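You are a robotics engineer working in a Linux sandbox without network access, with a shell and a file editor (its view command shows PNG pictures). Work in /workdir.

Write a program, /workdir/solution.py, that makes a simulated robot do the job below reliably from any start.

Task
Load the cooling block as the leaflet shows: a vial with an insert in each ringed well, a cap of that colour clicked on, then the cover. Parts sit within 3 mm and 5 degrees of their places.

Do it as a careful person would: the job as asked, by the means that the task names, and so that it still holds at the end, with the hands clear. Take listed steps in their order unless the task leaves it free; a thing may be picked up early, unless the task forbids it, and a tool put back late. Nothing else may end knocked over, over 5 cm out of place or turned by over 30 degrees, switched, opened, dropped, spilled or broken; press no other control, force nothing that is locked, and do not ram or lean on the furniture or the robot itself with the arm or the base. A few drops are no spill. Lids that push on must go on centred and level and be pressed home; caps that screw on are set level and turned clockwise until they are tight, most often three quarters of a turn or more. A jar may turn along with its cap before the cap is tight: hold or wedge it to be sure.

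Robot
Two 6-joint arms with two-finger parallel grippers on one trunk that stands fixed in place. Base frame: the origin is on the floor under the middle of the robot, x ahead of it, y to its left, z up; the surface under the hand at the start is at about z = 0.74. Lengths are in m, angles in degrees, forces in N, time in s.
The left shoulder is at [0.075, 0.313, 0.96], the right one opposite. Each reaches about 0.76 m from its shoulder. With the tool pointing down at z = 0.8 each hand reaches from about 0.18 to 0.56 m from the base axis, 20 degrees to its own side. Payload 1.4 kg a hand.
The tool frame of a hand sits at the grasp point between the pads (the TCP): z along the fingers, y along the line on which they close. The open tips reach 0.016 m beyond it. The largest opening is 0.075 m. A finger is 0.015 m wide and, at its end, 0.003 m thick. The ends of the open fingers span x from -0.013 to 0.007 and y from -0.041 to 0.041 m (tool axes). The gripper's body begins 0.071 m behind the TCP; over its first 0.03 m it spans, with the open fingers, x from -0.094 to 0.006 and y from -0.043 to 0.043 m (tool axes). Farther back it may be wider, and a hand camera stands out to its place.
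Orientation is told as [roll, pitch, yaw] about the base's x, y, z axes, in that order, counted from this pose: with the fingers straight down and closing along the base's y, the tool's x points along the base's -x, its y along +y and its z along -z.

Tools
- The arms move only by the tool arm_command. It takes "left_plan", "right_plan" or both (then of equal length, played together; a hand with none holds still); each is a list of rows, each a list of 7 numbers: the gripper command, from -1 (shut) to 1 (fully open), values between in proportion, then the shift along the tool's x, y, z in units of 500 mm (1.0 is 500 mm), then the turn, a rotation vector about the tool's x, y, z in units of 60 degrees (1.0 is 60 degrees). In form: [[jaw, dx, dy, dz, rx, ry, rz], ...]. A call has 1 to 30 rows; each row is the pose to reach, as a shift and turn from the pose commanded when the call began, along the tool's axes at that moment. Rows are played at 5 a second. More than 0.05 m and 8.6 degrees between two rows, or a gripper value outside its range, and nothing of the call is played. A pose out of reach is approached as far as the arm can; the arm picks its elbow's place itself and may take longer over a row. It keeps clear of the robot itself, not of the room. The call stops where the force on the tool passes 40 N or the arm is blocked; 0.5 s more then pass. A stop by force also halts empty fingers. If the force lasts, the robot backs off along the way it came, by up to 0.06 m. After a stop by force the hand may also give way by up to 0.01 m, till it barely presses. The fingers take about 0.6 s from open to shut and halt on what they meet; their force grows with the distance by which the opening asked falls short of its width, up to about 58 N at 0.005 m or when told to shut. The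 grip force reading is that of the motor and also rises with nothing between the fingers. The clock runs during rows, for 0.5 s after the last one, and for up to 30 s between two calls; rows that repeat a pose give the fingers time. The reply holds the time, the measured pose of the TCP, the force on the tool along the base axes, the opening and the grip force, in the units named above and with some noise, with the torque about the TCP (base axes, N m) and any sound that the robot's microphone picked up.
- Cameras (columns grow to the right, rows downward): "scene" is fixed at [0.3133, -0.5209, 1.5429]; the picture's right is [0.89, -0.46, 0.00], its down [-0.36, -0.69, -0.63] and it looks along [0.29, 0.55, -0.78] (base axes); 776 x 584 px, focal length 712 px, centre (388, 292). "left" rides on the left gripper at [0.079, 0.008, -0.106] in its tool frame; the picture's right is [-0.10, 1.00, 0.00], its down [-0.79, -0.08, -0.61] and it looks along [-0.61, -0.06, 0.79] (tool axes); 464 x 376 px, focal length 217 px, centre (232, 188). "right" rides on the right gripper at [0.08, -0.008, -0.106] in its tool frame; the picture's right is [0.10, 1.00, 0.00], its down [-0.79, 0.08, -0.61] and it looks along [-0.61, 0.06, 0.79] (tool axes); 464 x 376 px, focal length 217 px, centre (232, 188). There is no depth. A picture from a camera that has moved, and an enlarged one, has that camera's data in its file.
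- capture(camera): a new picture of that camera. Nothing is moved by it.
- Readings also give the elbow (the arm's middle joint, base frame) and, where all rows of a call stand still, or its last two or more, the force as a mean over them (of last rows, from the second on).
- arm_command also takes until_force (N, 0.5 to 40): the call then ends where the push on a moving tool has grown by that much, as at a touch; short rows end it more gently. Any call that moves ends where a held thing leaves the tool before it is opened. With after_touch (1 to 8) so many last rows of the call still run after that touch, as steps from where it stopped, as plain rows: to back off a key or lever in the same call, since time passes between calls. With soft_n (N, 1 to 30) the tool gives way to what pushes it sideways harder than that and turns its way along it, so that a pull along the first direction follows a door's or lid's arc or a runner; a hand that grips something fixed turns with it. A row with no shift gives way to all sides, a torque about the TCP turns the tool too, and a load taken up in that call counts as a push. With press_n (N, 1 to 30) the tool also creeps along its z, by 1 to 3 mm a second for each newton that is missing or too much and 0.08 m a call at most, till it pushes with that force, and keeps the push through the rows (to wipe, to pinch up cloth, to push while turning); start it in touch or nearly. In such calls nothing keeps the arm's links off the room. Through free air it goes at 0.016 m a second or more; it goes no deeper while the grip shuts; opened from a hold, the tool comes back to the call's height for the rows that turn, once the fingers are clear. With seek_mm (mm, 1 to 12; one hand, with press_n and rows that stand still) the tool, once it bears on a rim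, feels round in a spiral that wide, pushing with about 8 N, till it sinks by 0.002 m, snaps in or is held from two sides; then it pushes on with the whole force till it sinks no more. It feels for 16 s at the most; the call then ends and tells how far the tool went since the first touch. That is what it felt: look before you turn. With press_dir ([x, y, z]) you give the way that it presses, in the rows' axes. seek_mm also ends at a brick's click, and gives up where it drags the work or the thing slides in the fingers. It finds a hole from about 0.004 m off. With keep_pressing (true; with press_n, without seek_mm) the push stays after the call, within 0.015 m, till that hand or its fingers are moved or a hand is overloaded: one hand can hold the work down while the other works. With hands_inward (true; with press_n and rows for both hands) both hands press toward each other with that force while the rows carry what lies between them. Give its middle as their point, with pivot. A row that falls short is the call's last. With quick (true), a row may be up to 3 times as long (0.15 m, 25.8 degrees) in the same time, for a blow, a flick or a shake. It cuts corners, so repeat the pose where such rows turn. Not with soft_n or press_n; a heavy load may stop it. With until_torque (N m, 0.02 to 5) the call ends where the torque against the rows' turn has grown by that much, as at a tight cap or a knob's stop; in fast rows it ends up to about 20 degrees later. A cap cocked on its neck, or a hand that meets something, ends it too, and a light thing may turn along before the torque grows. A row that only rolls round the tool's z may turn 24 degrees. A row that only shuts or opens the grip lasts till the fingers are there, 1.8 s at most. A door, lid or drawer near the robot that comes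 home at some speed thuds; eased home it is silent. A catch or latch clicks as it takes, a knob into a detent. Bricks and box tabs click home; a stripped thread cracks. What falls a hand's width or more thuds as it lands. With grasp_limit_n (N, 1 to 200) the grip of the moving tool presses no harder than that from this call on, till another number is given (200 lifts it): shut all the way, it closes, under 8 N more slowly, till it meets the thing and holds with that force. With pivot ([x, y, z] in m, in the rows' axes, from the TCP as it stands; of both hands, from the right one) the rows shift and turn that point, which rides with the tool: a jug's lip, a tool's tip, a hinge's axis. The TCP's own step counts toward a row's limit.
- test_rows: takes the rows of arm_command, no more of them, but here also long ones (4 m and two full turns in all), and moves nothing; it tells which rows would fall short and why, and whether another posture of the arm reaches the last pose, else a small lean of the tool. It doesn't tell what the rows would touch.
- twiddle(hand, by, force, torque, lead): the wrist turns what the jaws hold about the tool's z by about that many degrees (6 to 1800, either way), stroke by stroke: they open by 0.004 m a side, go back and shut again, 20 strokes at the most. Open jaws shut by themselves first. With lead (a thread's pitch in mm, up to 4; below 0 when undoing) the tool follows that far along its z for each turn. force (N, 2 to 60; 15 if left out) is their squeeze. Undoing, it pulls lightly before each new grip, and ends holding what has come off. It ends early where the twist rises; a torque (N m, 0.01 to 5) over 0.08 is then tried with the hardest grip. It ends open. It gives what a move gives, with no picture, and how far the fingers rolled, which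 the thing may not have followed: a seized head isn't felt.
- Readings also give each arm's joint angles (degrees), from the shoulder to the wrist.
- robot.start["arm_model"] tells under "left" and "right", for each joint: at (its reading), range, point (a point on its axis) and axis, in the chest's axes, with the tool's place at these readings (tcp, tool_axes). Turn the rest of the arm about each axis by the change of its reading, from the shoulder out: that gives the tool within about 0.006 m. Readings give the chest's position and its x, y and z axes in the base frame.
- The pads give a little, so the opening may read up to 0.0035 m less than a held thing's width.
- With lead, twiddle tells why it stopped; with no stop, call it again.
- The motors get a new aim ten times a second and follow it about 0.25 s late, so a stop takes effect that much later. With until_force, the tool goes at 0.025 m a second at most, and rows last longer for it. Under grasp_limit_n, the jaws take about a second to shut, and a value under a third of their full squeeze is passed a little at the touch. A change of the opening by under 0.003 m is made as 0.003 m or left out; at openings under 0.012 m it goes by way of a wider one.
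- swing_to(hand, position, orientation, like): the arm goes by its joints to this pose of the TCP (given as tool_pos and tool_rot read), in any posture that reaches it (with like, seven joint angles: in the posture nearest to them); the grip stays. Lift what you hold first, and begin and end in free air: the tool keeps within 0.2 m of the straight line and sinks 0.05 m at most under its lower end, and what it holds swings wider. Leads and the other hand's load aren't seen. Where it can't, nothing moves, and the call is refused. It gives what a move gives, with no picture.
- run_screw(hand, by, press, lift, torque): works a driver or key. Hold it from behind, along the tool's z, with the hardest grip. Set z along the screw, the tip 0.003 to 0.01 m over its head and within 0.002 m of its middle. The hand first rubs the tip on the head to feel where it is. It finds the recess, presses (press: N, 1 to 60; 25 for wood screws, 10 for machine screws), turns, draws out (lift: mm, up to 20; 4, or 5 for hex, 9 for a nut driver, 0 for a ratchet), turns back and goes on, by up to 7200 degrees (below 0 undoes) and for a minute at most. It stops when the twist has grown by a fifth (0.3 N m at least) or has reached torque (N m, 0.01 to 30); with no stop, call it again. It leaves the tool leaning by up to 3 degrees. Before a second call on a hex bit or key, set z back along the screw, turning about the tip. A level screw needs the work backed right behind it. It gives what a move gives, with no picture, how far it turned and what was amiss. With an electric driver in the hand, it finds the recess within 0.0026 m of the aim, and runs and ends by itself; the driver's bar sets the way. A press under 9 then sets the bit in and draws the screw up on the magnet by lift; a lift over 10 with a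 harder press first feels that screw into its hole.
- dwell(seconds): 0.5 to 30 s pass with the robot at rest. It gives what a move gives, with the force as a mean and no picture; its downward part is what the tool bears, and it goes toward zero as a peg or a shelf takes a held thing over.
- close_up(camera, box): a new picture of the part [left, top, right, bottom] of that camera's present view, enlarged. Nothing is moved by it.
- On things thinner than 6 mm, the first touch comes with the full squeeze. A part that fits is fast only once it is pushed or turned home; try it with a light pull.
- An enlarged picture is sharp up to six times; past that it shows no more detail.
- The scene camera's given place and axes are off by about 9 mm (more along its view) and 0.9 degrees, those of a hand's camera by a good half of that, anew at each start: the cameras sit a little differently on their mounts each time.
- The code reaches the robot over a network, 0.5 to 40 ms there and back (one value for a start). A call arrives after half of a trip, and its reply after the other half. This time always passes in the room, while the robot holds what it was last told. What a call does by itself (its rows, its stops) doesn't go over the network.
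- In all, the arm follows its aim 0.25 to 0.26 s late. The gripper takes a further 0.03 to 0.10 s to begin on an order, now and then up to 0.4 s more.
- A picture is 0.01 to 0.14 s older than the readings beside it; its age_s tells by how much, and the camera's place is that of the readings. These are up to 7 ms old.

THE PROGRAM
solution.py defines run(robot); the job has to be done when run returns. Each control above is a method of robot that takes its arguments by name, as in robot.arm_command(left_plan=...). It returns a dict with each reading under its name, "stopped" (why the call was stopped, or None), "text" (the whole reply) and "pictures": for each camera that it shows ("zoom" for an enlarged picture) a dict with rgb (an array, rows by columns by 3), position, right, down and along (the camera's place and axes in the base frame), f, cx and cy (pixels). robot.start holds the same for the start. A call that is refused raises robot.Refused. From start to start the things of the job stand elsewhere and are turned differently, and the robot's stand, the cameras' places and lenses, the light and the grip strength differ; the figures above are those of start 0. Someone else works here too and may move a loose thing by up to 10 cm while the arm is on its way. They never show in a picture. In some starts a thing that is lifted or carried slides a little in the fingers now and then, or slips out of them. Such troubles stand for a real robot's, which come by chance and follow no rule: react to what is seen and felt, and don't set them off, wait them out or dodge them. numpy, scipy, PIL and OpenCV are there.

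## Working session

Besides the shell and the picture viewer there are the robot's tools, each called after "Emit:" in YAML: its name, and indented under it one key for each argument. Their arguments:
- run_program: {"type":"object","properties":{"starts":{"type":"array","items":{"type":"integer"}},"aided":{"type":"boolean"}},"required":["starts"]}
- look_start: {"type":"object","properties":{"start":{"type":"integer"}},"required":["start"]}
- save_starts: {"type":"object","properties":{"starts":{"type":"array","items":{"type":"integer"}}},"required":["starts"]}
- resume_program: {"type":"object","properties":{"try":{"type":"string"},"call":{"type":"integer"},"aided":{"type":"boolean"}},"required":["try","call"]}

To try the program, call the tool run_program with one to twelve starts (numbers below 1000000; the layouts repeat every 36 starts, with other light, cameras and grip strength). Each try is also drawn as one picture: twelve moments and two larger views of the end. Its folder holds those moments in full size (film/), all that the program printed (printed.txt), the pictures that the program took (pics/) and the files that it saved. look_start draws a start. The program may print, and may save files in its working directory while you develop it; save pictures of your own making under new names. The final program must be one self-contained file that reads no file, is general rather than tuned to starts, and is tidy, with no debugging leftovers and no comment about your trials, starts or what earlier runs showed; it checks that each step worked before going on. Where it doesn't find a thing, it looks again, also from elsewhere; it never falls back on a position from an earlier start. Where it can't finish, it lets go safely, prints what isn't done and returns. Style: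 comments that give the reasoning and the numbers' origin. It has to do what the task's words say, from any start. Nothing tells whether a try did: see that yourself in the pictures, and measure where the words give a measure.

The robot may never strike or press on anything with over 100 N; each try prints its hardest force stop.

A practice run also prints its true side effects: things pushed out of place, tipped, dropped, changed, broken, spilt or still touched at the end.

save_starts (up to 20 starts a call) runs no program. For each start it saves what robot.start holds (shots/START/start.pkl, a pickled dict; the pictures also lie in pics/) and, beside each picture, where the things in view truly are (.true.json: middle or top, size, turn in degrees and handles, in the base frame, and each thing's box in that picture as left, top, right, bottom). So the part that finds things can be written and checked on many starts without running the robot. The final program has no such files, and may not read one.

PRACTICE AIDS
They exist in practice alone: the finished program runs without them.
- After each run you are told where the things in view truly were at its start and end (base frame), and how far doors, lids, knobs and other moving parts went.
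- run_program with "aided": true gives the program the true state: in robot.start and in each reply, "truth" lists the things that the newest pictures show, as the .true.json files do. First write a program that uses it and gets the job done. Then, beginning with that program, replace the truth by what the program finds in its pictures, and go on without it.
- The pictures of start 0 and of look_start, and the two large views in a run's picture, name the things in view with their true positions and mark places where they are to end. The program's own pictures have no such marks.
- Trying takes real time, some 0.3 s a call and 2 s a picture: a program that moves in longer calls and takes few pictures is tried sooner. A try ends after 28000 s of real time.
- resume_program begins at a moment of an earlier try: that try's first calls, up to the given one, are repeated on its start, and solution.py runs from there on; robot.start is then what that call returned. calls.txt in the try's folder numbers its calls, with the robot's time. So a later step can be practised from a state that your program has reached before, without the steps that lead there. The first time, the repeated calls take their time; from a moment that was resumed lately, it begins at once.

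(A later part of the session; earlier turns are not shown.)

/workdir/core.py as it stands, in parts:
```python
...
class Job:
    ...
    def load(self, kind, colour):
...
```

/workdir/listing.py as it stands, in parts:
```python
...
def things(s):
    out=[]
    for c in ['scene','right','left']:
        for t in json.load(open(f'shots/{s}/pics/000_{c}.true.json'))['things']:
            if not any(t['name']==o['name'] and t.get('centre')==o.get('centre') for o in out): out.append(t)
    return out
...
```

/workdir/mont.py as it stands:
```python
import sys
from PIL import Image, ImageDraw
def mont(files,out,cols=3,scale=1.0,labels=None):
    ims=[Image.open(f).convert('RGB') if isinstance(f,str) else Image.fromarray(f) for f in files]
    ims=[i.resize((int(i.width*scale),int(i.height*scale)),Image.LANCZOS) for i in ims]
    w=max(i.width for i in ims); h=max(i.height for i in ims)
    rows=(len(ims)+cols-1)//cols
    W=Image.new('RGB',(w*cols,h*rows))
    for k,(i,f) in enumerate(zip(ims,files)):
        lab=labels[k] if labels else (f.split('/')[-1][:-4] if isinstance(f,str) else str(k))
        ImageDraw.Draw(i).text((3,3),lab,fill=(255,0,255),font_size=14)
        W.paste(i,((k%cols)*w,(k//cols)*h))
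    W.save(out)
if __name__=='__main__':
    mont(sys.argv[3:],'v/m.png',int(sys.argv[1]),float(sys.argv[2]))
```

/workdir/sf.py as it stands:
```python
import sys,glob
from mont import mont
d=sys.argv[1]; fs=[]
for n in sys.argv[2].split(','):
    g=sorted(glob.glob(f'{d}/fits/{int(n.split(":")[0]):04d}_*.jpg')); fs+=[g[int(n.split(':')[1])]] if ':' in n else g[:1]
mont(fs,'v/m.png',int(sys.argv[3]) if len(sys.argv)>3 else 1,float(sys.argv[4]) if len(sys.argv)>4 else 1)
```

View /workdir/start0/pics/000_scene.png

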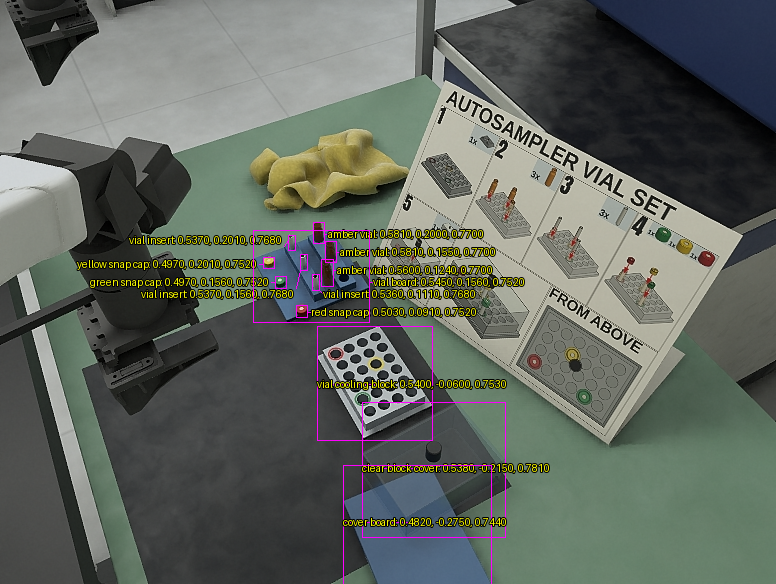

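```bash
cd /workdir && ls runs; cat runs/018_start8/log.txt | cut -c1-170 | head -150; cat listing.py
```

```text
002_start1
004_start0
005_start7
005_start8
006_start8
007_start8
008_start31
009_start31
010_start1
010_start13
010_start30
010_start35
011_start37
011_start47
011_start49
011_start71
012_start38
013_start38
014_start38
015_start8
016_start0
017_start0
018_start8
019_start39
019_start60
019_start65
019_start66
020_start101
020_start39
020_start50
020_start55
020_start64
[15] fingers left 0.977 [ -1.89   0.36  -2.18   0.     0.   -11.37]
[34] fingers right 0.968 [ 1.85 -1.68  5.77  0.    0.    0.56]
[54] survey [('vial', True, [0.529, 0.211, 0.77]), ('vial', True, [0.537, 0.167, 0.77]), ('vial', True, [0.521, 0.255, 0.77]), ('insert', True, [0.478, 0.248, 0.769]), ('
[54] == vial yellow az -15.7 lean 25.0 0.0247
[56] board 0.821 [112] [-0.23 -1.27 -0.58 -0.13 -1.05 -1.39]
[56] pick look 0.925 [107] [ 0.45 -0.08 -0.04]
[58] board 0.788 [113] [ 0.11 -0.24 -0.4  -1.1  -0.31 -1.62]
[58] pick look 0.936 [110] [-0.03  0.1  -0.03]
[59] at grasp True [ 0.8  -0.05 -0.47  1.2  -0.32 -0.28]
[60] grip 0.0138 16.1
[66] held [0.96 0.91] [71 80] [  0.11   0.09  -1.25 -10.02 -25.92   5.07]
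[66] error [-1.03  0.66  8.85] tilt [ 0.42 -1.03  0.  ] [-0.3  0.8  0.3]
[69] held [0.84 0.95] [82 79] [-0.02  0.05  0.09 -8.28 -4.42  3.8 ]
[69] error [-1.93 -0.8   3.14] tilt [ 0.34 -0.47  0.  ] [-0.5  1.2 -0.5]
[72] held [0.84 0.92] [86 79] [-0.04  0.09  0.01 -1.18 -1.11  0.53]
[72] error [-1.02  0.41  1.67] tilt [ 0.12  0.16 -0.  ] [-2.1  1.   0.4]
[75] held [0.85 0.92] [62 39] [ 0.15 -0.17  0.24 18.24  5.56 -8.33]
[75] error [-0.16 -0.3  -6.21] tilt [-0.85  0.83  0.  ] [ 0.2 -0.3 -0.3]
[75] pecks vial 1 3
[76] down [ -0.37  -0.45 -17.85] [-0.3  1.3  0.7]
[80] placed [0.86 0.97] [101  92] [  0.26   0.44 -17.99] [ 0.08 -0.27  0.  ]
[80] == vial green az -11.0 lean 25.0 0.0247
[83] board 0.883 [163] [-0.19  1.98 -0.46 -1.09  0.65 -0.01]
[83] pick look 0.907 [107] [ 0.2  -0.16 -0.12]
[85] board 0.856 [167] [-0.36  0.22 -0.5   0.43  0.77  0.89]
[85] pick look 0.944 [108] [ 0.22 -0.11 -0.19]
[87] at grasp True [-0.15 -0.59 -0.14  3.15  0.72 -0.91]
[88] grip 0.0138 16.3
[94] held [0.95 0.92] [75 84] [ -0.58  -0.44  -0.67  10.27 -11.6   -4.7 ]
[94] error [-1.62 -0.09  7.38] tilt [-0.34 -0.21  0.  ] [ 0.9 -0.6  0. ]
[97] held [0.83 0.92] [89 85] [ -0.03   0.16   0.12 -15.5   -6.54   7.06]
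[97] error [-0.62  1.08  1.59] tilt [ 0.68 -0.66  0.  ] [-1.6  1.1  0.3]
[100] held [0.83 0.89] [66 47] [ 0.31 -0.14  0.32 16.59 10.35 -7.59]
[100] error [-0.15 -0.44 -5.19] tilt [-0.29  0.98  0.  ] [-0.1 -0.6  0.7]
[100] pecks vial 1 2
[101] down [ -0.63  -0.9  -16.3 ] [1.1 1.1 1.7]
[105] placed [0.96 0.64] [101 134] [  0.13   0.41 -17.93] [-0.1  -0.17  0.  ]
[105] == vial red az -5.5 lean 25.0 0.0247
[108] board 0.873 [158] [ 0.16 -1.35 -0.89 -5.22  0.63 -6.9 ]
[108] pick look 0.879 [107] [-0.    0.62 -0.07]
[110] board 0.807 [161] [-0.6  -1.77  0.01 -1.4   0.21 -4.88]
[110] pick look 0.946 [111] [-0.07  0.1  -0.03]
[114] at grasp True [ 0.45 -0.94 -0.45 -1.29 -3.9  -4.23]
[115] grip 0.0136 15.8
[121] held [0.95 0.79] [86 92] [ -0.2    0.26  -0.77  -7.33 -14.17   3.46]
[121] error [-0.52 -0.63  6.34] tilt [ 0.4  -0.89  0.  ] [ 0.4 -0.9  0.6]
[124] held [0.78 0.87] [92 92] [-0.01  0.11  0.17 -9.41 -6.11  4.13]
[124] error [-0.98  0.08  2.01] tilt [ 0.37 -0.48  0.  ] [-0.9  0.8  0.4]
[127] held [0.79 0.89] [68 54] [ 0.08 -0.12  0.24 11.49  1.91 -4.97]
[127] error [-0.33 -0.14 -5.64] tilt [-0.36  0.05  0.  ] [0.2 0.5 0.4]
[127] pecks vial 1 2
[128] down [ -0.64  -0.65 -17.63] [-0.1  1.2  0.2]
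[132] placed [0.83 0.66] [109 129] [ -0.42   0.6  -18.01] [ 0.33  0.3  -0.  ]
[132] == insert yellow az -18.4 lean 25.0 0.0179
[135] board 0.849 [139] [ 0.82  2.03  0.13  1.94 -2.25 13.31]
[135] pick look 0.989 [94] [-0.96  0.29 -0.01]
[137] board 0.871 [140] [-0.1   0.18 -0.66 -0.34 -0.38 -0.32]
[137] pick look 0.928 [97] [-0.08  0.2   0.05]
[138] at grasp True [-0.24 -0.68 -0.91 -2.65  0.88  4.99]
[139] grip 0.0064 43.6
[145] held [0.94 0.92] [78 91] [-1.1  -0.06  1.9   3.15 15.75 -1.52]
[145] vial [0.93 0.94] [ 96 106] [ 0.15  0.44  0.01  2.16 -2.2   0.  ]
[145] error [ 0.81 -2.88  5.92] tilt [-0.26  0.45  0.  ] [-0.3 -1.6  0.2]
[148] held [0.89 0.9 ] [89 90] [-0.04  0.21 -0.13 -9.39  3.83  5.05]
[148] error [-2.09  0.78  0.15] tilt [ 0.65  0.26 -0.  ] [-0.4  0.6 -1.1]
[151] held [0.9  0.99] [87 90] [ 0.02 -0.01  0.04  2.09 -2.15 -1.27]
[151] error [-1.59 -0.74  3.55] tilt [-0.14  0.02  0.  ] [ 1.5  0.2 -0.6]
[154] held [0.87 0.98] [82 91] [-0.2  -0.1   0.34  4.28  2.   -2.3 ]
[154] error [ 2.75 -0.51  3.93] tilt [-0.31 -0.01  0.  ] [ 5.7 -4.6  0.3]
[157] held [0.86 0.96] [90 90] [ 0.2   0.17 -0.26 -7.49 -3.71  4.07]
[157] error [0.32 2.39 1.19] tilt [ 0.31 -0.39  0.  ] [ 2.5 -1.1  0.1]
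[160] held [0.9  0.93] [90 90] [ 0.03  0.06 -0.03 -2.16  5.29  1.1 ]
[160] error [-0.81 -0.67  2.25] tilt [ 0.32  0.1  -0.  ] [-2.1  1.1 -0.9]
[163] held [0.72 0.71] [88 89] [ -0.3    0.1   -0.27  -3.05 -10.72   1.54]
[163] error [-1.65 -0.95 -4.75] tilt [-0.24 -0.47  0.  ] [-0.2 -0.8  0.3]
[163] pecks insert 1 6
[164] down [ -0.13   0.56 -27.43] [-0.4 -0.1  0.7]
[168] == insert green az -12.8 lean 25.0 0.0179
[170] board 0.865 [193] [ 0.09  0.58 -0.55 -0.15 -1.8  -1.24]
[170] pick look 0.989 [93] [-0.64 -0.04 -0.02]
[172] board 0.838 [197] [-0.32  0.29 -0.14  1.79 -0.52 -0.85]
[172] pick look 0.909 [99] [-0.04 -0.15  0.02]
[173] at grasp True [ 0.92 -0.16 -0.18 -0.78  0.18  0.06]
[174] grip 0.0064 42.7
[180] held [0.93 0.85] [82 89] [-0.34  0.12  2.36 -2.73 17.37  1.21]
[180] vial [0.9  0.73] [ 96 112] [ 0.14  0.32  0.06 -4.81 -4.23  0.  ]
[180] error [-0.38 -1.19  6.21] tilt [ 0.11  0.08 -0.  ] [1.  0.3 0.4]
[183] held [0.81 0.93] [91 89] [-0.12  0.02 -0.06 -1.23 -3.73  0.66]
[183] error [-0.78 -0.23  2.9 ] tilt [ 0.08 -0.11  0.  ] [ 0.8 -0.2  0.6]
[186] held [0.64 0.67] [88 89] [-0.19 -0.04 -0.49  1.56 -0.41 -0.79]
[186] error [ 0.06  1.15 -6.5 ] tilt [ 0.18  0.17 -0.  ] [ 0.  -1.   0.7]
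[186] pecks insert 1 2
[187] down [ -0.14   0.07 -26.97] [0.  0.4 0.4]
[191] == insert red az -7.1 lean 25.0 0.0179
[193] board 0.837 [208] [ 0.52 -1.54 -0.92  5.57 -0.74  2.41]
[193] pick look 0.989 [93] [-0.62  1.06  0.05]
[195] board 0.74 [208] [-0.53 -1.86 -0.55  2.16  0.48 -0.84]
[195] pick look 0.929 [99] [-0.11  0.16  0.11]
[199] at grasp True [-0.22 -0.04 -0.21 -2.8   2.36  3.99]
[200] grip 0.0064 45.2
[206] held [0.85 0.98] [91 95] [-0.8   0.33  1.25 -6.88  2.71  3.25]
[206] vial [0.86 0.69] [ 95 121] [-0.18  0.36  0.1  -2.78 -6.5   0.  ]
[206] error [1.64 0.37 6.32] tilt [ 0.19 -0.28  0.  ] [ 0.1 -0.6  1.5]
[209] held [0.87 0.95] [100  95] [ 0.11  0.05 -0.06 -2.94  6.88  1.39]
[209] error [-0.24  0.23  1.05] tilt [ 0.36  0.23 -0.  ] [-4.9  2.7  0.7]
[212] held [0.75 0.71] [99 95] [ 0.03 -0.04 -0.08  2.36  2.68 -1.15]
[212] error [ 0.59 -0.41 -5.53] tilt [-0.    0.19  0.  ] [0.3 0.1 0.4]
[212] pecks insert 1 2
[213] down [  0.91  -0.11 -27.13] [ 0.3  0.3 -0.3]
[217] == yellow cap yellow az -9.3 lean 20.0 0.0256
[219] board 0.753 [259] [-0.03  1.92 -0.27  5.36 -1.85 -1.8 ]
[219] pick look 0.747 [79] [ 0.68  1.06 -0.2 ]
[221] board 0.798 [193] [ 0.95 -0.49 -1.3   2.61 -4.72  3.09]
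[221] pick look 0.797 [79] [0.16 0.27 0.13]
[223] at grasp True [0.94 0.58 0.43 6.78 0.06 0.32]
[224] grip 0.0147 16.7
[230] held [0.88 0.94] [66 16] [ 0.37 -0.05 -1.39  6.18  6.49 -2.34]
[230] vial [0.78 0.91] [ 98 106] [-0.33  0.1  -0.02  2.94 -6.19  0.  ]
[230] error [0.64 0.23 7.03] tilt [ 0.64  0.5  -0.  ] [0.5 1.  0.6]
[233] held [0.83 0.82] [66 17] [ 0.04 -0.04 -0.07  1.7  -4.24 -0.64]
[233] error [-1.17  0.04 -0.12] tilt [-0.15 -0.04  0.  ] [ 0.   0.2 -0.3]
[236] held [0.85 0.88] [66 17] [-0.02  0.01  0.04 -1.75 -0.08  0.66]
[236] error [-1.76  0.8   2.44] tilt [ 0.1   0.01 -0.  ] [-3.6  0.8  0.2]
[239] held [0.86 0.94] [66 16] [ 0.01  0.01 -0.02  2.04  4.8  -0.77]
[239] error [ 1.07 -0.94  5.06] tilt [-0.03  0.07  0.  ] [-1.6  0.8  1.1]
[242] held [0.91 0.81] [66 16] [-0.02  0.02  0.02 -3.87 -3.11  1.47]
[242] error [-0.11  0.46  2.35] tilt [ 0.25 -0.22  0.  ] [ 1.8 -1.5 -0.2]
[245] held [0.91 0.82] [66 17] [ 0.07 -0.03 -0.04  0.94 -0.08 -0.36]
[245] error [-0.03 -0.4  -3.99] tilt [-0.07 -0.33  0.  ] [-0.3 -0.6  0.1]
[245] pecks yellow cap 1 5
[246] push 4 [] None [-1.   0.8  2.2]
[248] held [0.89 0.88] [66 17] [-0.04  0.03 -0.   -4.63 -0.7   1.75]
[248]    at [-0.97  0.51 -6.24] [ 0.35 -0.33  0.  ]
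[249] push 8 [] None [-0.9  1.4  5.5]
[251] held [0.88 0.82] [66 17] [ 0.   -0.03  0.03  1.58  2.36 -0.61]
[251]    at [-0.66  0.21 -6.68] [ 0.27 -0.24  0.  ]
[252] push 12 [] None [ 0.2 -0.5 10.3]
[254] held [0.88 0.82] [66 17] [ 0.01  0.03 -0.03  2.11 -1.8  -0.79]
[254]    at [-0.32  0.01 -6.88] [ 0.15 -0.24  0.  ]
[255] push 16 [] None [-0.7 -1.  14.8]
[257] held [0.89 0.88] [66 17] [ 0.01 -0.04 -0.06  0.14  1.11 -0.06]
[257]    at [-0.61  0.17 -6.99] [ 0.27 -0.04  0.  ]
[258] push 20 ['heard: snap'] None [-2.  -0.3 15.9]
[260] held [0.91 0.85] [64 13] [ -1.02   0.02  -1.48  -5.36 -29.47   2.01]
[260]    at [-0.37  0.21 -8.04] [-0.13 -1.55  0.  ]
[261] push 25 [] None [ 2.4 -0.9 18.7]
[263] held [0.31 0.  ] [65 14] [-0.25  0.25  1.56  8.97 61.81 -3.61]
[263]    at [ -0.59   0.6  -16.08] [ 1.1   1.94 -0.  ]
[267] no registration left
[268] placed [0.17 0.09] [105 105] [  1.58   0.87 -15.38] [ 0.95  2.04 -0.  ]
import json,pickle,sys
import numpy as np
def things(s):
    out=[]
    for c in ['scene','right','left']:
        for t in json.load(open(f'shots/{s}/pics/000_{c}.true.json'))['things']:
            if not any(t['name']==o['name'] and t.get('centre')==o.get('centre') for o in out): out.append(t)
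    return out
if __name__=='__main__':
  for s in range(36):
    T=things(s)
    st=pickle.load(open(f'shots/{s}/start.pkl','rb'))
    print('==',s,'L',st['left_tool_pos'],'R',st['right_tool_pos'],'cam',st['pictures']['scene']['position'],st['pictures']['scene']['f'])
    for t in sorted(T,key=lambda t:t['name']):
        print('   ',t['name'],t.get('centre'),t.get('size'),t.get('yaw'),t.get('tilt'),{k:v for k,v in t.items() if k not in('name','centre','size','yaw','tilt','box','foot_top_z')} or '')
```

```bash
cd /workdir && cat > t15.py <<'E'
from listing import things
import numpy as np, json
t=things(1)
for x in (t if isinstance(t,list) else t.items()): print(json.dumps(x)[:330])
E
python t15.py; cat runs/018_start8/calls.txt | tail -5
```

```text
{"name": "amber vial", "centre": [0.535, 0.239, 0.77], "size": [0.015, 0.015, 0.045], "yaw": -91.0, "tilt": 0, "foot_top_z": [0.748, 0.793], "box": [199, 220, 216, 241]}
{"name": "vial insert", "centre": [0.491, 0.24, 0.768], "size": [0.008, 0.008, 0.041], "yaw": -91.0, "tilt": 0, "foot_top_z": [0.748, 0.789], "box": [189, 255, 201, 270]}
{"name": "amber vial", "centre": [0.534, 0.194, 0.77], "size": [0.015, 0.015, 0.045], "yaw": -91.0, "tilt": 0, "foot_top_z": [0.748, 0.793], "box": [236, 229, 252, 250]}
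{"name": "vial insert", "centre": [0.49, 0.195, 0.768], "size": [0.008, 0.008, 0.041], "yaw": -91.0, "tilt": 0, "foot_top_z": [0.748, 0.789], "box": [226, 265, 236, 279]}
{"name": "amber vial", "centre": [0.523, 0.103, 0.747], "size": [0.015, 0.015, 0.045], "yaw": -10.0, "tilt": 91, "foot_top_z": [0.74, 0.755], "box": [297, 262, 325, 283]}
{"name": "vial insert", "centre": [0.49, 0.15, 0.768], "size": [0.008, 0.008, 0.041], "yaw": -91.0, "tilt": 0, "foot_top_z": [0.748, 0.789], "box": [263, 274, 273, 289]}
{"name": "clear block cover", "centre": [0.496, -0.23, 0.783], "size": [0.136, 0.094, 0.071], "yaw": -166.0, "tilt": 0, "foot_top_z": [0.748, 0.819], "box": [541, 288, 646, 416]}
{"name": "red snap cap", "centre": [0.45, 0.151, 0.752], "size": [0.016, 0.016, 0.009], "yaw": -91.0, "tilt": 0, "foot_top_z": [0.748, 0.757], "box": [253, 312, 267, 327]}
{"name": "yellow snap cap", "centre": [0.451, 0.241, 0.752], "size": [0.016, 0.016, 0.009], "yaw": -91.0, "tilt": 0, "foot_top_z": [0.748, 0.757], "box": [180, 293, 195, 308]}
{"name": "green snap cap", "centre": [0.45, 0.196, 0.752], "size": [0.016, 0.016, 0.009], "yaw": -91.0, "tilt": 0, "foot_top_z": [0.748, 0.757], "box": [216, 302, 231, 317]}
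{"name": "vial board", "centre": [0.498, 0.195, 0.752], "size": [0.136, 0.132, 0.024], "yaw": -91.0, "tilt": 0, "foot_top_z": [0.74, 0.764], "box": [165, 215, 307, 340]}
{"name": "vial cooling block", "centre": [0.49, -0.01, 0.753], "size": [0.142, 0.1, 0.026], "yaw": -90.0, "tilt": 0, "foot_top_z": [0.74, 0.766], "box": [331, 310, 349, 350]}
{"name": "cover board", "centre": [0.498, -0.191, 0.744], "size": [0.156, 0.114, 0.008], "yaw": -84.0, "tilt": 0, "foot_top_z": [0.74, 0.748], "box": [505, 298, 620, 406]}
{"name": "yellow duster", "centre": [0.608, 0.396, 0.757], "corners": [[0.503, 0.356, 0.757], [0.734, 0.325, 0.75], [0.692, 0.491, 0.746], [0.499, 0.466, 0.756]], "top_z": 0.795, "own_corners": [[0.501, 0.466, 0.741], [0.505, 0.363, 0.741], [0.697, 0.387, 0.741], [0.648, 0.505, 0.741]], "lies_open": 0.33, "box": [58, 74, 197, 23
375 377.7 s arm_command
376 379.0 s arm_command
377 381.4 s arm_command
378 381.4 s close_up
379 381.4 s close_up
```

```bash
cd /workdir && cat > t15.py <<'E'
from listing import things
import numpy as np
for s in range(36):
    T=things(s)
    b=[t for t in T if t['name']=='vial board'][0]; k=[t for t in T if t['name']=='vial cooling block'][0]
    c=[t for t in T if t['name']=='clear block cover']
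    a=np.radians(b['yaw']); R=np.array([[np.cos(a),-np.sin(a)],[np.sin(a),np.cos(a)]])
    odd=[]
    cnt={}
    for t in T:
        n=t['name']
        if n in('amber vial','vial insert') or 'cap' in n:
            cnt[n[:6]]=cnt.get(n[:6],0)+1
            p=(np.array(t['centre'][:2])-b['centre'][:2])@R*1000
            y={'amber vial':36,'vial insert':-8}.get(n,-48)
            if abs(p[1]-y)>4 or min(abs(p[0]-x) for x in(-45,0,45))>4 or t['tilt']>5:
                odd.append(f"{n.split()[0] if 'cap' in n else n.split()[1]}@{p.round().astype(int).tolist()} z{t['centre'][2]} yaw{t['yaw']:.0f} t{t['tilt']}")
    print(s,'blk',k['centre'][:2],'brd',b['centre'][:2],int(b['yaw']),'cov',(c[0]['centre'],int(c[0]['yaw']),c[0]['tilt']) if c else None,odd, '' if sum(cnt.values())==9 else cnt)
E
python t15.py
```

```text
0 blk [0.54, -0.06] brd [0.545, 0.156] -91 cov ([0.538, -0.215, 0.781], 4, 4) ['vial@[32, 16] z0.77 yaw93 t0', 'red@[66, -41] z0.752 yaw25 t0'] 
1 blk [0.49, -0.01] brd [0.498, 0.195] -91 cov ([0.496, -0.23, 0.783], -166, 0) ['vial@[92, 27] z0.747 yaw-10 t91'] 
2 blk [0.49, -0.06] brd [0.49, 0.14] -90 cov ([0.5, -0.263, 0.783], -175, 0) ['vial@[50, 59] z0.77 yaw-107 t0'] 
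3 blk [0.49, -0.11] brd [0.49, 0.09] -90 cov ([0.518, -0.344, 0.781], 125, 5) ['vial@[-60, 56] z0.77 yaw127 t0', 'vial@[52, 57] z0.77 yaw-101 t0', 'red@[57, -58] z0.752 yaw123 t0'] 
4 blk [0.49, -0.06] brd [0.49, 0.14] -90 cov ([0.544, -0.281, 0.783], 160, 0) ['vial@[91, 45] z0.747 yaw171 t91', 'green@[14, -57] z0.752 yaw-70 t0'] 
5 blk [0.49, -0.01] brd [0.495, 0.172] -84 cov ([0.486, -0.254, 0.783], 114, 6) ['vial@[-91, 24] z0.747 yaw4 t91', 'yellow@[-60, -42] z0.752 yaw-88 t0'] 
6 blk [0.54, 0.04] brd [0.534, 0.233] -95 cov ([0.523, -0.183, 0.783], -110, 0) ['vial@[-64, 55] z0.77 yaw-48 t0', 'yellow@[-62, -44] z0.752 yaw145 t0'] 
7 blk [0.54, -0.06] brd [0.536, 0.147] -96 cov ([0.487, -0.236, 0.783], 173, 0) [] 
8 blk [0.49, -0.01] brd [0.495, 0.197] -81 cov ([0.5, -0.166, 0.782], -95, 5) [] 
9 blk [0.54, -0.01] brd [0.539, 0.186] -94 cov ([0.524, -0.207, 0.783], 84, 0) ['yellow@[-37, -35] z0.752 yaw83 t0'] 
10 blk [0.54, -0.06] brd [0.528, 0.149] -93 cov ([0.481, -0.244, 0.783], -170, 6) ['vial@[25, 59] z0.77 yaw164 t0', 'vial@[92, 25] z0.747 yaw4 t91', 'red@[31, -33] z0.752 yaw86 t0'] 
11 blk [0.49, -0.11] brd [0.497, 0.093] -87 cov ([0.527, -0.278, 0.782], -107, 5) ['vial@[2, 16] z0.77 yaw92 t0', 'vial@[43, 16] z0.77 yaw-90 t0'] 
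12 blk [0.49, -0.06] brd [0.491, 0.127] -79 cov ([0.462, -0.309, 0.782], -142, 5) [] 
13 blk [0.49, -0.11] brd [0.492, 0.093] -87 cov ([0.456, -0.289, 0.783], -116, 0) ['vial@[-61, 57] z0.77 yaw169 t0', 'vial@[67, -41] z0.77 yaw-33 t0', 'red@[32, -37] z0.752 yaw119 t0', 'green@[-29, 59] z0.752 yaw-95 t0'] 
14 blk [0.49, -0.06] brd [0.5, 0.154] -96 cov ([0.456, -0.318, 0.783], 34, 6) ['red@[63, -38] z0.752 yaw-49 t0', 'green@[-1, -35] z0.752 yaw50 t0'] 
15 blk [0.49, -0.06] brd [0.505, 0.139] -92 cov ([0.49, -0.362, 0.781], 97, 5) [] 
16 blk [0.54, -0.06] brd [0.533, 0.12] -97 cov ([0.522, -0.257, 0.783], -33, 0) ['yellow@[-45, -34] z0.752 yaw174 t0'] 
17 blk [0.49, 0.04] brd [0.505, 0.236] -96 cov ([0.49, -0.209, 0.783], -76, 5) ['vial@[30, 59] z0.77 yaw76 t0'] 
18 blk [0.54, -0.06] brd [0.537, 0.137] -90 cov ([0.516, -0.246, 0.783], -170, 0) ['red@[67, -53] z0.752 yaw65 t0', 'green@[-8, -46] z0.752 yaw86 t0'] 
19 blk [0.54, -0.06] brd [0.54, 0.14] -90 cov ([0.535, -0.324, 0.781], -87, 5) ['vial@[91, 23] z0.747 yaw-8 t91', 'yellow@[-49, -38] z0.752 yaw127 t0', 'green@[-15, -38] z0.752 yaw-173 t0'] 
20 blk [0.54, -0.06] brd [0.539, 0.128] -92 cov ([0.491, -0.248, 0.783], -103, 0) [] 
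21 blk [0.49, 0.04] brd [0.508, 0.224] -86 cov ([0.512, -0.204, 0.783], 142, 0) ['yellow@[-52, -54] z0.752 yaw-76 t0', 'green@[-9, -55] z0.752 yaw-92 t0'] 
22 blk [0.49, -0.01] brd [0.49, 0.195] -98 cov ([0.458, -0.244, 0.782], -103, 5) ['yellow@[-30, -55] z0.752 yaw-24 t0'] 
23 blk [0.49, -0.01] brd [0.491, 0.188] -90 cov ([0.435, -0.265, 0.782], -114, 5) ['vial@[-64, -59] z0.77 yaw-175 t0', 'red@[61, -41] z0.752 yaw-64 t0', 'yellow@[-32, -59] z0.752 yaw-70 t0'] 
24 blk [0.54, 0.04] brd [0.533, 0.224] -93 cov ([0.57, -0.134, 0.783], -170, 5) ['vial@[10, 57] z0.77 yaw87 t0'] 
25 blk [0.49, -0.01] brd [0.496, 0.18] -92 cov ([0.513, -0.257, 0.782], -12, 5) [] Traceback (most recent call last):
  File "/workdir/t15.py", line 5, in <module>
    b=[t for t in T if t['name']=='vial board'][0]; k=[t for t in T if t['name']=='vial cooling block'][0]
      ~~~~~~~~~~~~~~~~~~~~~~~~~~~~~~~~~~~~~~~~~^^^
IndexError: list index out of range
```

```bash
cd /workdir && sed -i 's/range(36)/range(26,36)/; s/^    b=\[t/    if not [t for t in T if t["name"]=="vial cooling block"]: T.append(dict(name="vial cooling block",centre=[0,0,0]))\n    b=[t/' t15.py && python t15.py; cat runs/018_start8/log.txt | tail -42 | cut -c1-150; ls runs/018_start8
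```

```text
[327] board 0.744 [133] [ 1.22 -2.48 -1.77  0.91 -1.04 -2.63]
[327] pick look 0.81 [79] [-0.03 -0.06 -0.07]
[328] at grasp True [ 0.43 -0.18  0.38 -5.65  0.14  4.27]
[329] grip 0.015 16.6
[335] held [0.9 0.8] [67 25] [ 0.57 -0.01 -1.4  -3.81  2.51  1.41]
[335] vial [0.69 0.66] [ 98 125] [ 0.22  0.2  -0.05 12.15 17.86  0.  ]
[335] error [-2.73  1.69  8.83] tilt [ 0.5   0.48 -0.  ] [0.1 0.1 0.2]
[338] held [0.88 0.83] [67 23] [ 0.16 -0.02 -0.13  0.09  6.03 -0.05]
[338] error [-2.    0.61  0.5 ] tilt [-0.07  0.33  0.  ] [ 0.2 -0.3  0.2]
[341] held [0.87 0.76] [68 25] [ 0.03  0.05 -0.11 -3.96 -4.78  1.53]
[341] error [-0.65  1.64  1.63] tilt [ 0.44 -0.25  0.  ] [-0.9  1.   0.1]
[344] held [0.91 0.78] [67 23] [-0.08 -0.02  0.12  1.1  -5.13 -0.41]
[344] error [-0.96  0.15  1.8 ] tilt [-0.18 -0.31  0.  ] [-1.3  0.4  0.6]
[347] held [0.87 0.87] [67 23] [ 0.06 -0.05 -0.1   5.78  2.99 -2.15]
[347] error [ 1.15 -1.44  0.1 ] tilt [-0.63 -0.28  0.  ] [ 2.9 -1.1  2. ]
[350] held [0.93 0.7 ] [67 23] [-0.01  0.09  0.05 -8.06  4.84  3.05]
[350] error [ 1.49 -1.1   1.96] tilt [ 0.14 -0.08  0.  ] [-1.3  0.4  0. ]
[353] held [0.91 0.82] [67 22] [-0.04 -0.05  0.01  4.3  -0.78 -1.64]
[353] error [-0.49 -0.56  2.26] tilt [-0.18  0.19  0.  ] [ 1.8 -1.7 -0.7]
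[356] held [0.91 0.88] [67 24] [-0.03  0.01  0.04 -3.53 -6.18  1.31]
[356] error [-0.73  0.1  -4.74] tilt [-0.17 -0.44  0.  ] [ 0.4 -0.2  0.9]
[356] pecks red cap 2 7
[357] push 4 [] None [-1.8  1.7  4. ]
[359] held [0.9  0.83] [67 24] [ 0.01 -0.05  0.03  5.78  0.88 -2.15]
[359]    at [-1.34  0.46 -6.55] [-0.46 -0.28  0.  ]
[360] push 8 [] None [ 1.1 -0.7  6. ]
[362] held [0.81 0.8 ] [67 25] [-0.01  0.02 -0.   -2.44 -1.14  0.91]
[362]    at [-1.75  0.73 -6.66] [-0.32 -0.32  0.  ]
[363] push 12 [] None [-0.8 -0.4 10.4]
[365] held [0.87 0.88] [67 24] [-0.    0.01 -0.08 -0.53  4.79  0.19]
[365]    at [-1.76  0.85 -6.85] [-0.21 -0.2   0.  ]
[366] push 16 [] None [-0.7  0.4 11.1]
[368] held [0.89 0.88] [63 16] [ -1.37   0.04  -2.62  -3.15 -16.43   1.2 ]
[368]    at [-1.96  1.04 -6.89] [-0.43 -0.99  0.  ]
[369] push 20 ['heard: snap'] None [ 1.5 -0.6 13.1]
[371] held [0.25 0.  ] [65  9] [ -1.29  -0.27  -0.69   5.42 -14.34  -2.03]
[371]    at [ -2.83   1.15 -14.09] [-0.83 -1.07  0.  ]
[372] push 25 [] None [ 0.2  0.  17.9]
[374] held [0.37 0.  ] [63 11] [  0.39   0.18  -0.8    1.82 -50.33  -0.52]
[374]    at [ -3.1    1.5  -13.78] [-2.13 -3.44  0.  ]
[378] no registration left
[379] placed [0.18 0.1 ] [105 105] [ -5.92   5.16 -11.52] [-2.43 -3.89  0.  ]
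calls.pkl
calls.txt
film
film.png
fits
log.txt
pics
printed.txt
solution.pyTraceback (most recent call last):
  File "/workdir/t15.py", line 6, in <module>
    b=[t for t in T if t['name']=='vial board'][0]; k=[t for t in T if t['name']=='vial cooling block'][0]
      ~~~~~~~~~~~~~~~~~~~~~~~~~~~~~~~~~~~~~~~~~^^^
IndexError: list index out of range
```

```bash
cd /workdir && sed -i 's/^    b=\[t/    if not [t for t in T if t["name"]=="vial board"]: print(s,"no board",[t["name"] for t in T]); continue\n    b=[t/' t15.py && python t15.py
```

```text
26 no board ['amber vial', 'vial insert', 'amber vial', 'vial insert', 'amber vial', 'vial insert', 'clear block cover', 'red snap cap', 'yellow snap cap', 'green snap cap', 'vial cooling block', 'cover board']
27 blk [0.49, -0.01] brd [0.49, 0.19] -90 cov ([0.498, -0.259, 0.781], -18, 6) ['vial@[11, 60] z0.77 yaw156 t0', 'yellow@[-54, -53] z0.752 yaw-33 t0'] 
28 no board ['amber vial', 'vial insert', 'amber vial', 'vial insert', 'amber vial', 'vial insert', 'clear block cover', 'red snap cap', 'yellow snap cap', 'green snap cap', 'cover board', 'vial cooling block']
29 blk [0.54, 0.09] brd [0.532, 0.274] -91 cov ([0.546, -0.075, 0.78], 13, 5) ['green@[-12, -50] z0.752 yaw108 t0'] 
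30 blk [0.54, 0.09] brd [0.549, 0.283] -81 cov ([0.574, -0.154, 0.783], -20, 0) [] 
31 blk [0.49, -0.01] brd [0.495, 0.198] -93 cov ([0.472, -0.271, 0.782], 5, 5) [] 
32 blk [0.49, -0.01] brd [0.486, 0.192] -91 cov ([0.501, -0.263, 0.782], 73, 5) ['vial@[92, 26] z0.747 yaw9 t91'] 
33 blk [0.54, -0.01] brd [0.55, 0.184] -88 cov ([0.504, -0.281, 0.781], -98, 4) ['yellow@[-57, -53] z0.752 yaw83 t0', 'green@[2, -58] z0.752 yaw175 t0'] 
34 blk [0.49, -0.06] brd [0.5, 0.148] -85 cov ([0.503, -0.251, 0.783], 104, 0) ['red@[65, -51] z0.752 yaw150 t0'] 
35 blk [0.49, -0.01] brd [0.494, 0.181] -86 cov ([0.482, -0.28, 0.783], 82, 6) ['vial@[-35, -55] z0.77 yaw-52 t0', 'yellow@[-78, -51] z0.748 yaw-177 t90'] 
```

```bash
cd /workdir && cat > t16.py <<'E'
import pickle
s,log,_=pickle.load(open('runs/018_start8/calls.pkl','rb'))
for i in (59,257,376): print(log[i][0],{k:v for k,v in log[i][1].items() if 'plan' not in k}); print(log[i][2]['text']); print(list(log[i][2].keys()))
E
python t16.py; python sf.py runs/018_start8 233,245,257,260 2 0.6
```

```text
arm_command {'grasp_limit_n': 20}
clock: 44.8
left_tool_pos: [0.5324, 0.1602, 0.784]
left_tool_rot: [-0.1, -24.3, -16.0]
left_contact_force: [-1.5, 0.5, -0.9]
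left_mean force: [-1.25, 0.41, 0.22]
left_ft_torque: [0.01, -0.05, 0.0]
left_width: 0.0138
left_finger_force: 16.1
left_joint angles: [16.5, 46.7, 0.0, 85.4, 23.6, 90.1, 0.4]
left_elbow: [0.2631, 0.2401, 1.1409]
right_tool_pos: [0.3346, -0.1299, 0.8421]
right_tool_rot: [2.3, -30.7, 33.9]
right_contact_force: [1.2, 0.0, -0.6]
right_mean force: [0.73, 0.47, -0.03]
right_ft_torque: [-0.02, 0.03, 0.05]
right_width: 0.075
right_finger_force: 0.0
right_joint angles: [30.0, 3.8, 0.0, 137.0, 8.7, 85.8, -3.3]
right_elbow: [0.0931, -0.2808, 1.223]
left joints allow a turn about the tool's z of: [120.0, -120.0]
chest position: [0.0001, 0.0, 0.9601]
chest axes: [[1.0, 0.0, 0.0], [0.0, 1.0, 0.0], [0.0, 0.0, 1.0]]
['stopped', 'text', 'clock', 'left_tool_pos', 'left_tool_rot', 'left_contact_force', 'left_mean force', 'left_ft_torque', 'left_width', 'left_finger_force', 'left_joint angles', 'left_elbow', 'right_tool_pos', 'right_tool_rot', 'right_contact_force', 'right_mean force', 'right_ft_torque', 'right_width', 'right_finger_force', 'right_joint angles', 'right_elbow', "left joints allow a turn about the tool's z of", 'chest position', 'chest axes', 'pictures']
arm_command {}
clock: 273.6
left_tool_pos: [0.4933, 0.0059, 0.7966]
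left_tool_rot: [0.3, -18.7, -29.0]
left_contact_force: [-2.0, -0.3, 15.9]
left_mean force: [-1.11, 1.35, 16.48]
left_ft_torque: [-0.1, -0.12, 0.0]
left_width: 0.0147
left_finger_force: 16.8
left_joint angles: [34.4, 58.0, 0.0, 59.8, 43.6, 92.1, 5.1]
left_elbow: [0.261, 0.1621, 1.0999]
right_tool_pos: [0.335, -0.1311, 0.8429]
right_tool_rot: [2.2, -30.8, 33.7]
right_contact_force: [0.1, -0.2, 0.0]
right_mean force: [-0.38, -0.12, -0.46]
right_ft_torque: [0.02, 0.0, 0.02]
right_width: 0.075
right_finger_force: 0.1
right_joint angles: [29.9, 3.6, 0.0, 137.2, 8.6, 85.9, -3.2]
right_elbow: [0.0922, -0.282, 1.223]
left joints allow a turn about the tool's z of: [120.0, -110.0]
chest position: [-0.0001, 0.0, 0.9601]
chest axes: [[1.0, 0.0, 0.0003], [0.0, 1.0, 0.0], [-0.0003, 0.0, 1.0]]
heard: snap
['stopped', 'text', 'clock', 'left_tool_pos', 'left_tool_rot', 'left_contact_force', 'left_mean force', 'left_ft_torque', 'left_width', 'left_finger_force', 'left_joint angles', 'left_elbow', 'right_tool_pos', 'right_tool_rot', 'right_contact_force', 'right_mean force', 'right_ft_torque', 'right_width', 'right_finger_force', 'right_joint angles', 'right_elbow', "left joints allow a turn about the tool's z of", 'chest position', 'chest axes', 'heard', 'pictures']
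arm_command {}
clock: 381.4
left_tool_pos: [0.4516, 0.0481, 0.8172]
left_tool_rot: [-0.1, -18.3, -27.9]
left_contact_force: [-0.1, 0.3, -0.8]
left_mean force: [-0.28, -0.12, -1.18]
left_ft_torque: [-0.01, -0.01, 0.01]
left_width: 0.026
left_finger_force: 0.1
left_joint angles: [32.8, 42.5, 0.0, 83.5, 35.7, 91.4, 4.6]
left_elbow: [0.2269, 0.1932, 1.1549]
right_tool_pos: [0.3352, -0.1311, 0.843]
right_tool_rot: [2.2, -30.8, 33.6]
right_contact_force: [0.1, 0.1, -0.5]
right_mean force: [0.11, -0.3, -0.25]
right_ft_torque: [0.02, 0.02, -0.02]
right_width: 0.075
right_finger_force: 0.1
right_joint angles: [29.9, 3.6, 0.0, 137.2, 8.6, 85.9, -3.2]
right_elbow: [0.0922, -0.282, 1.223]
left joints allow a turn about the tool's z of: [120.0, -110.0]
chest position: [0.0001, 0.0, 0.9601]
chest axes: [[1.0, 0.0, 0.0], [0.0, 1.0, 0.0], [0.0, 0.0, 1.0]]
['stopped', 'text', 'clock', 'left_tool_pos', 'left_tool_rot', 'left_contact_force', 'left_mean force', 'left_ft_torque', 'left_width', 'left_finger_force', 'left_joint angles', 'left_elbow', 'right_tool_pos', 'right_tool_rot', 'right_contact_force', 'right_mean force', 'right_ft_torque', 'right_width', 'right_finger_force', 'right_joint angles', 'right_elbow', "left joints allow a turn about the tool's z of", 'chest position', 'chest axes', 'pictures']
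```

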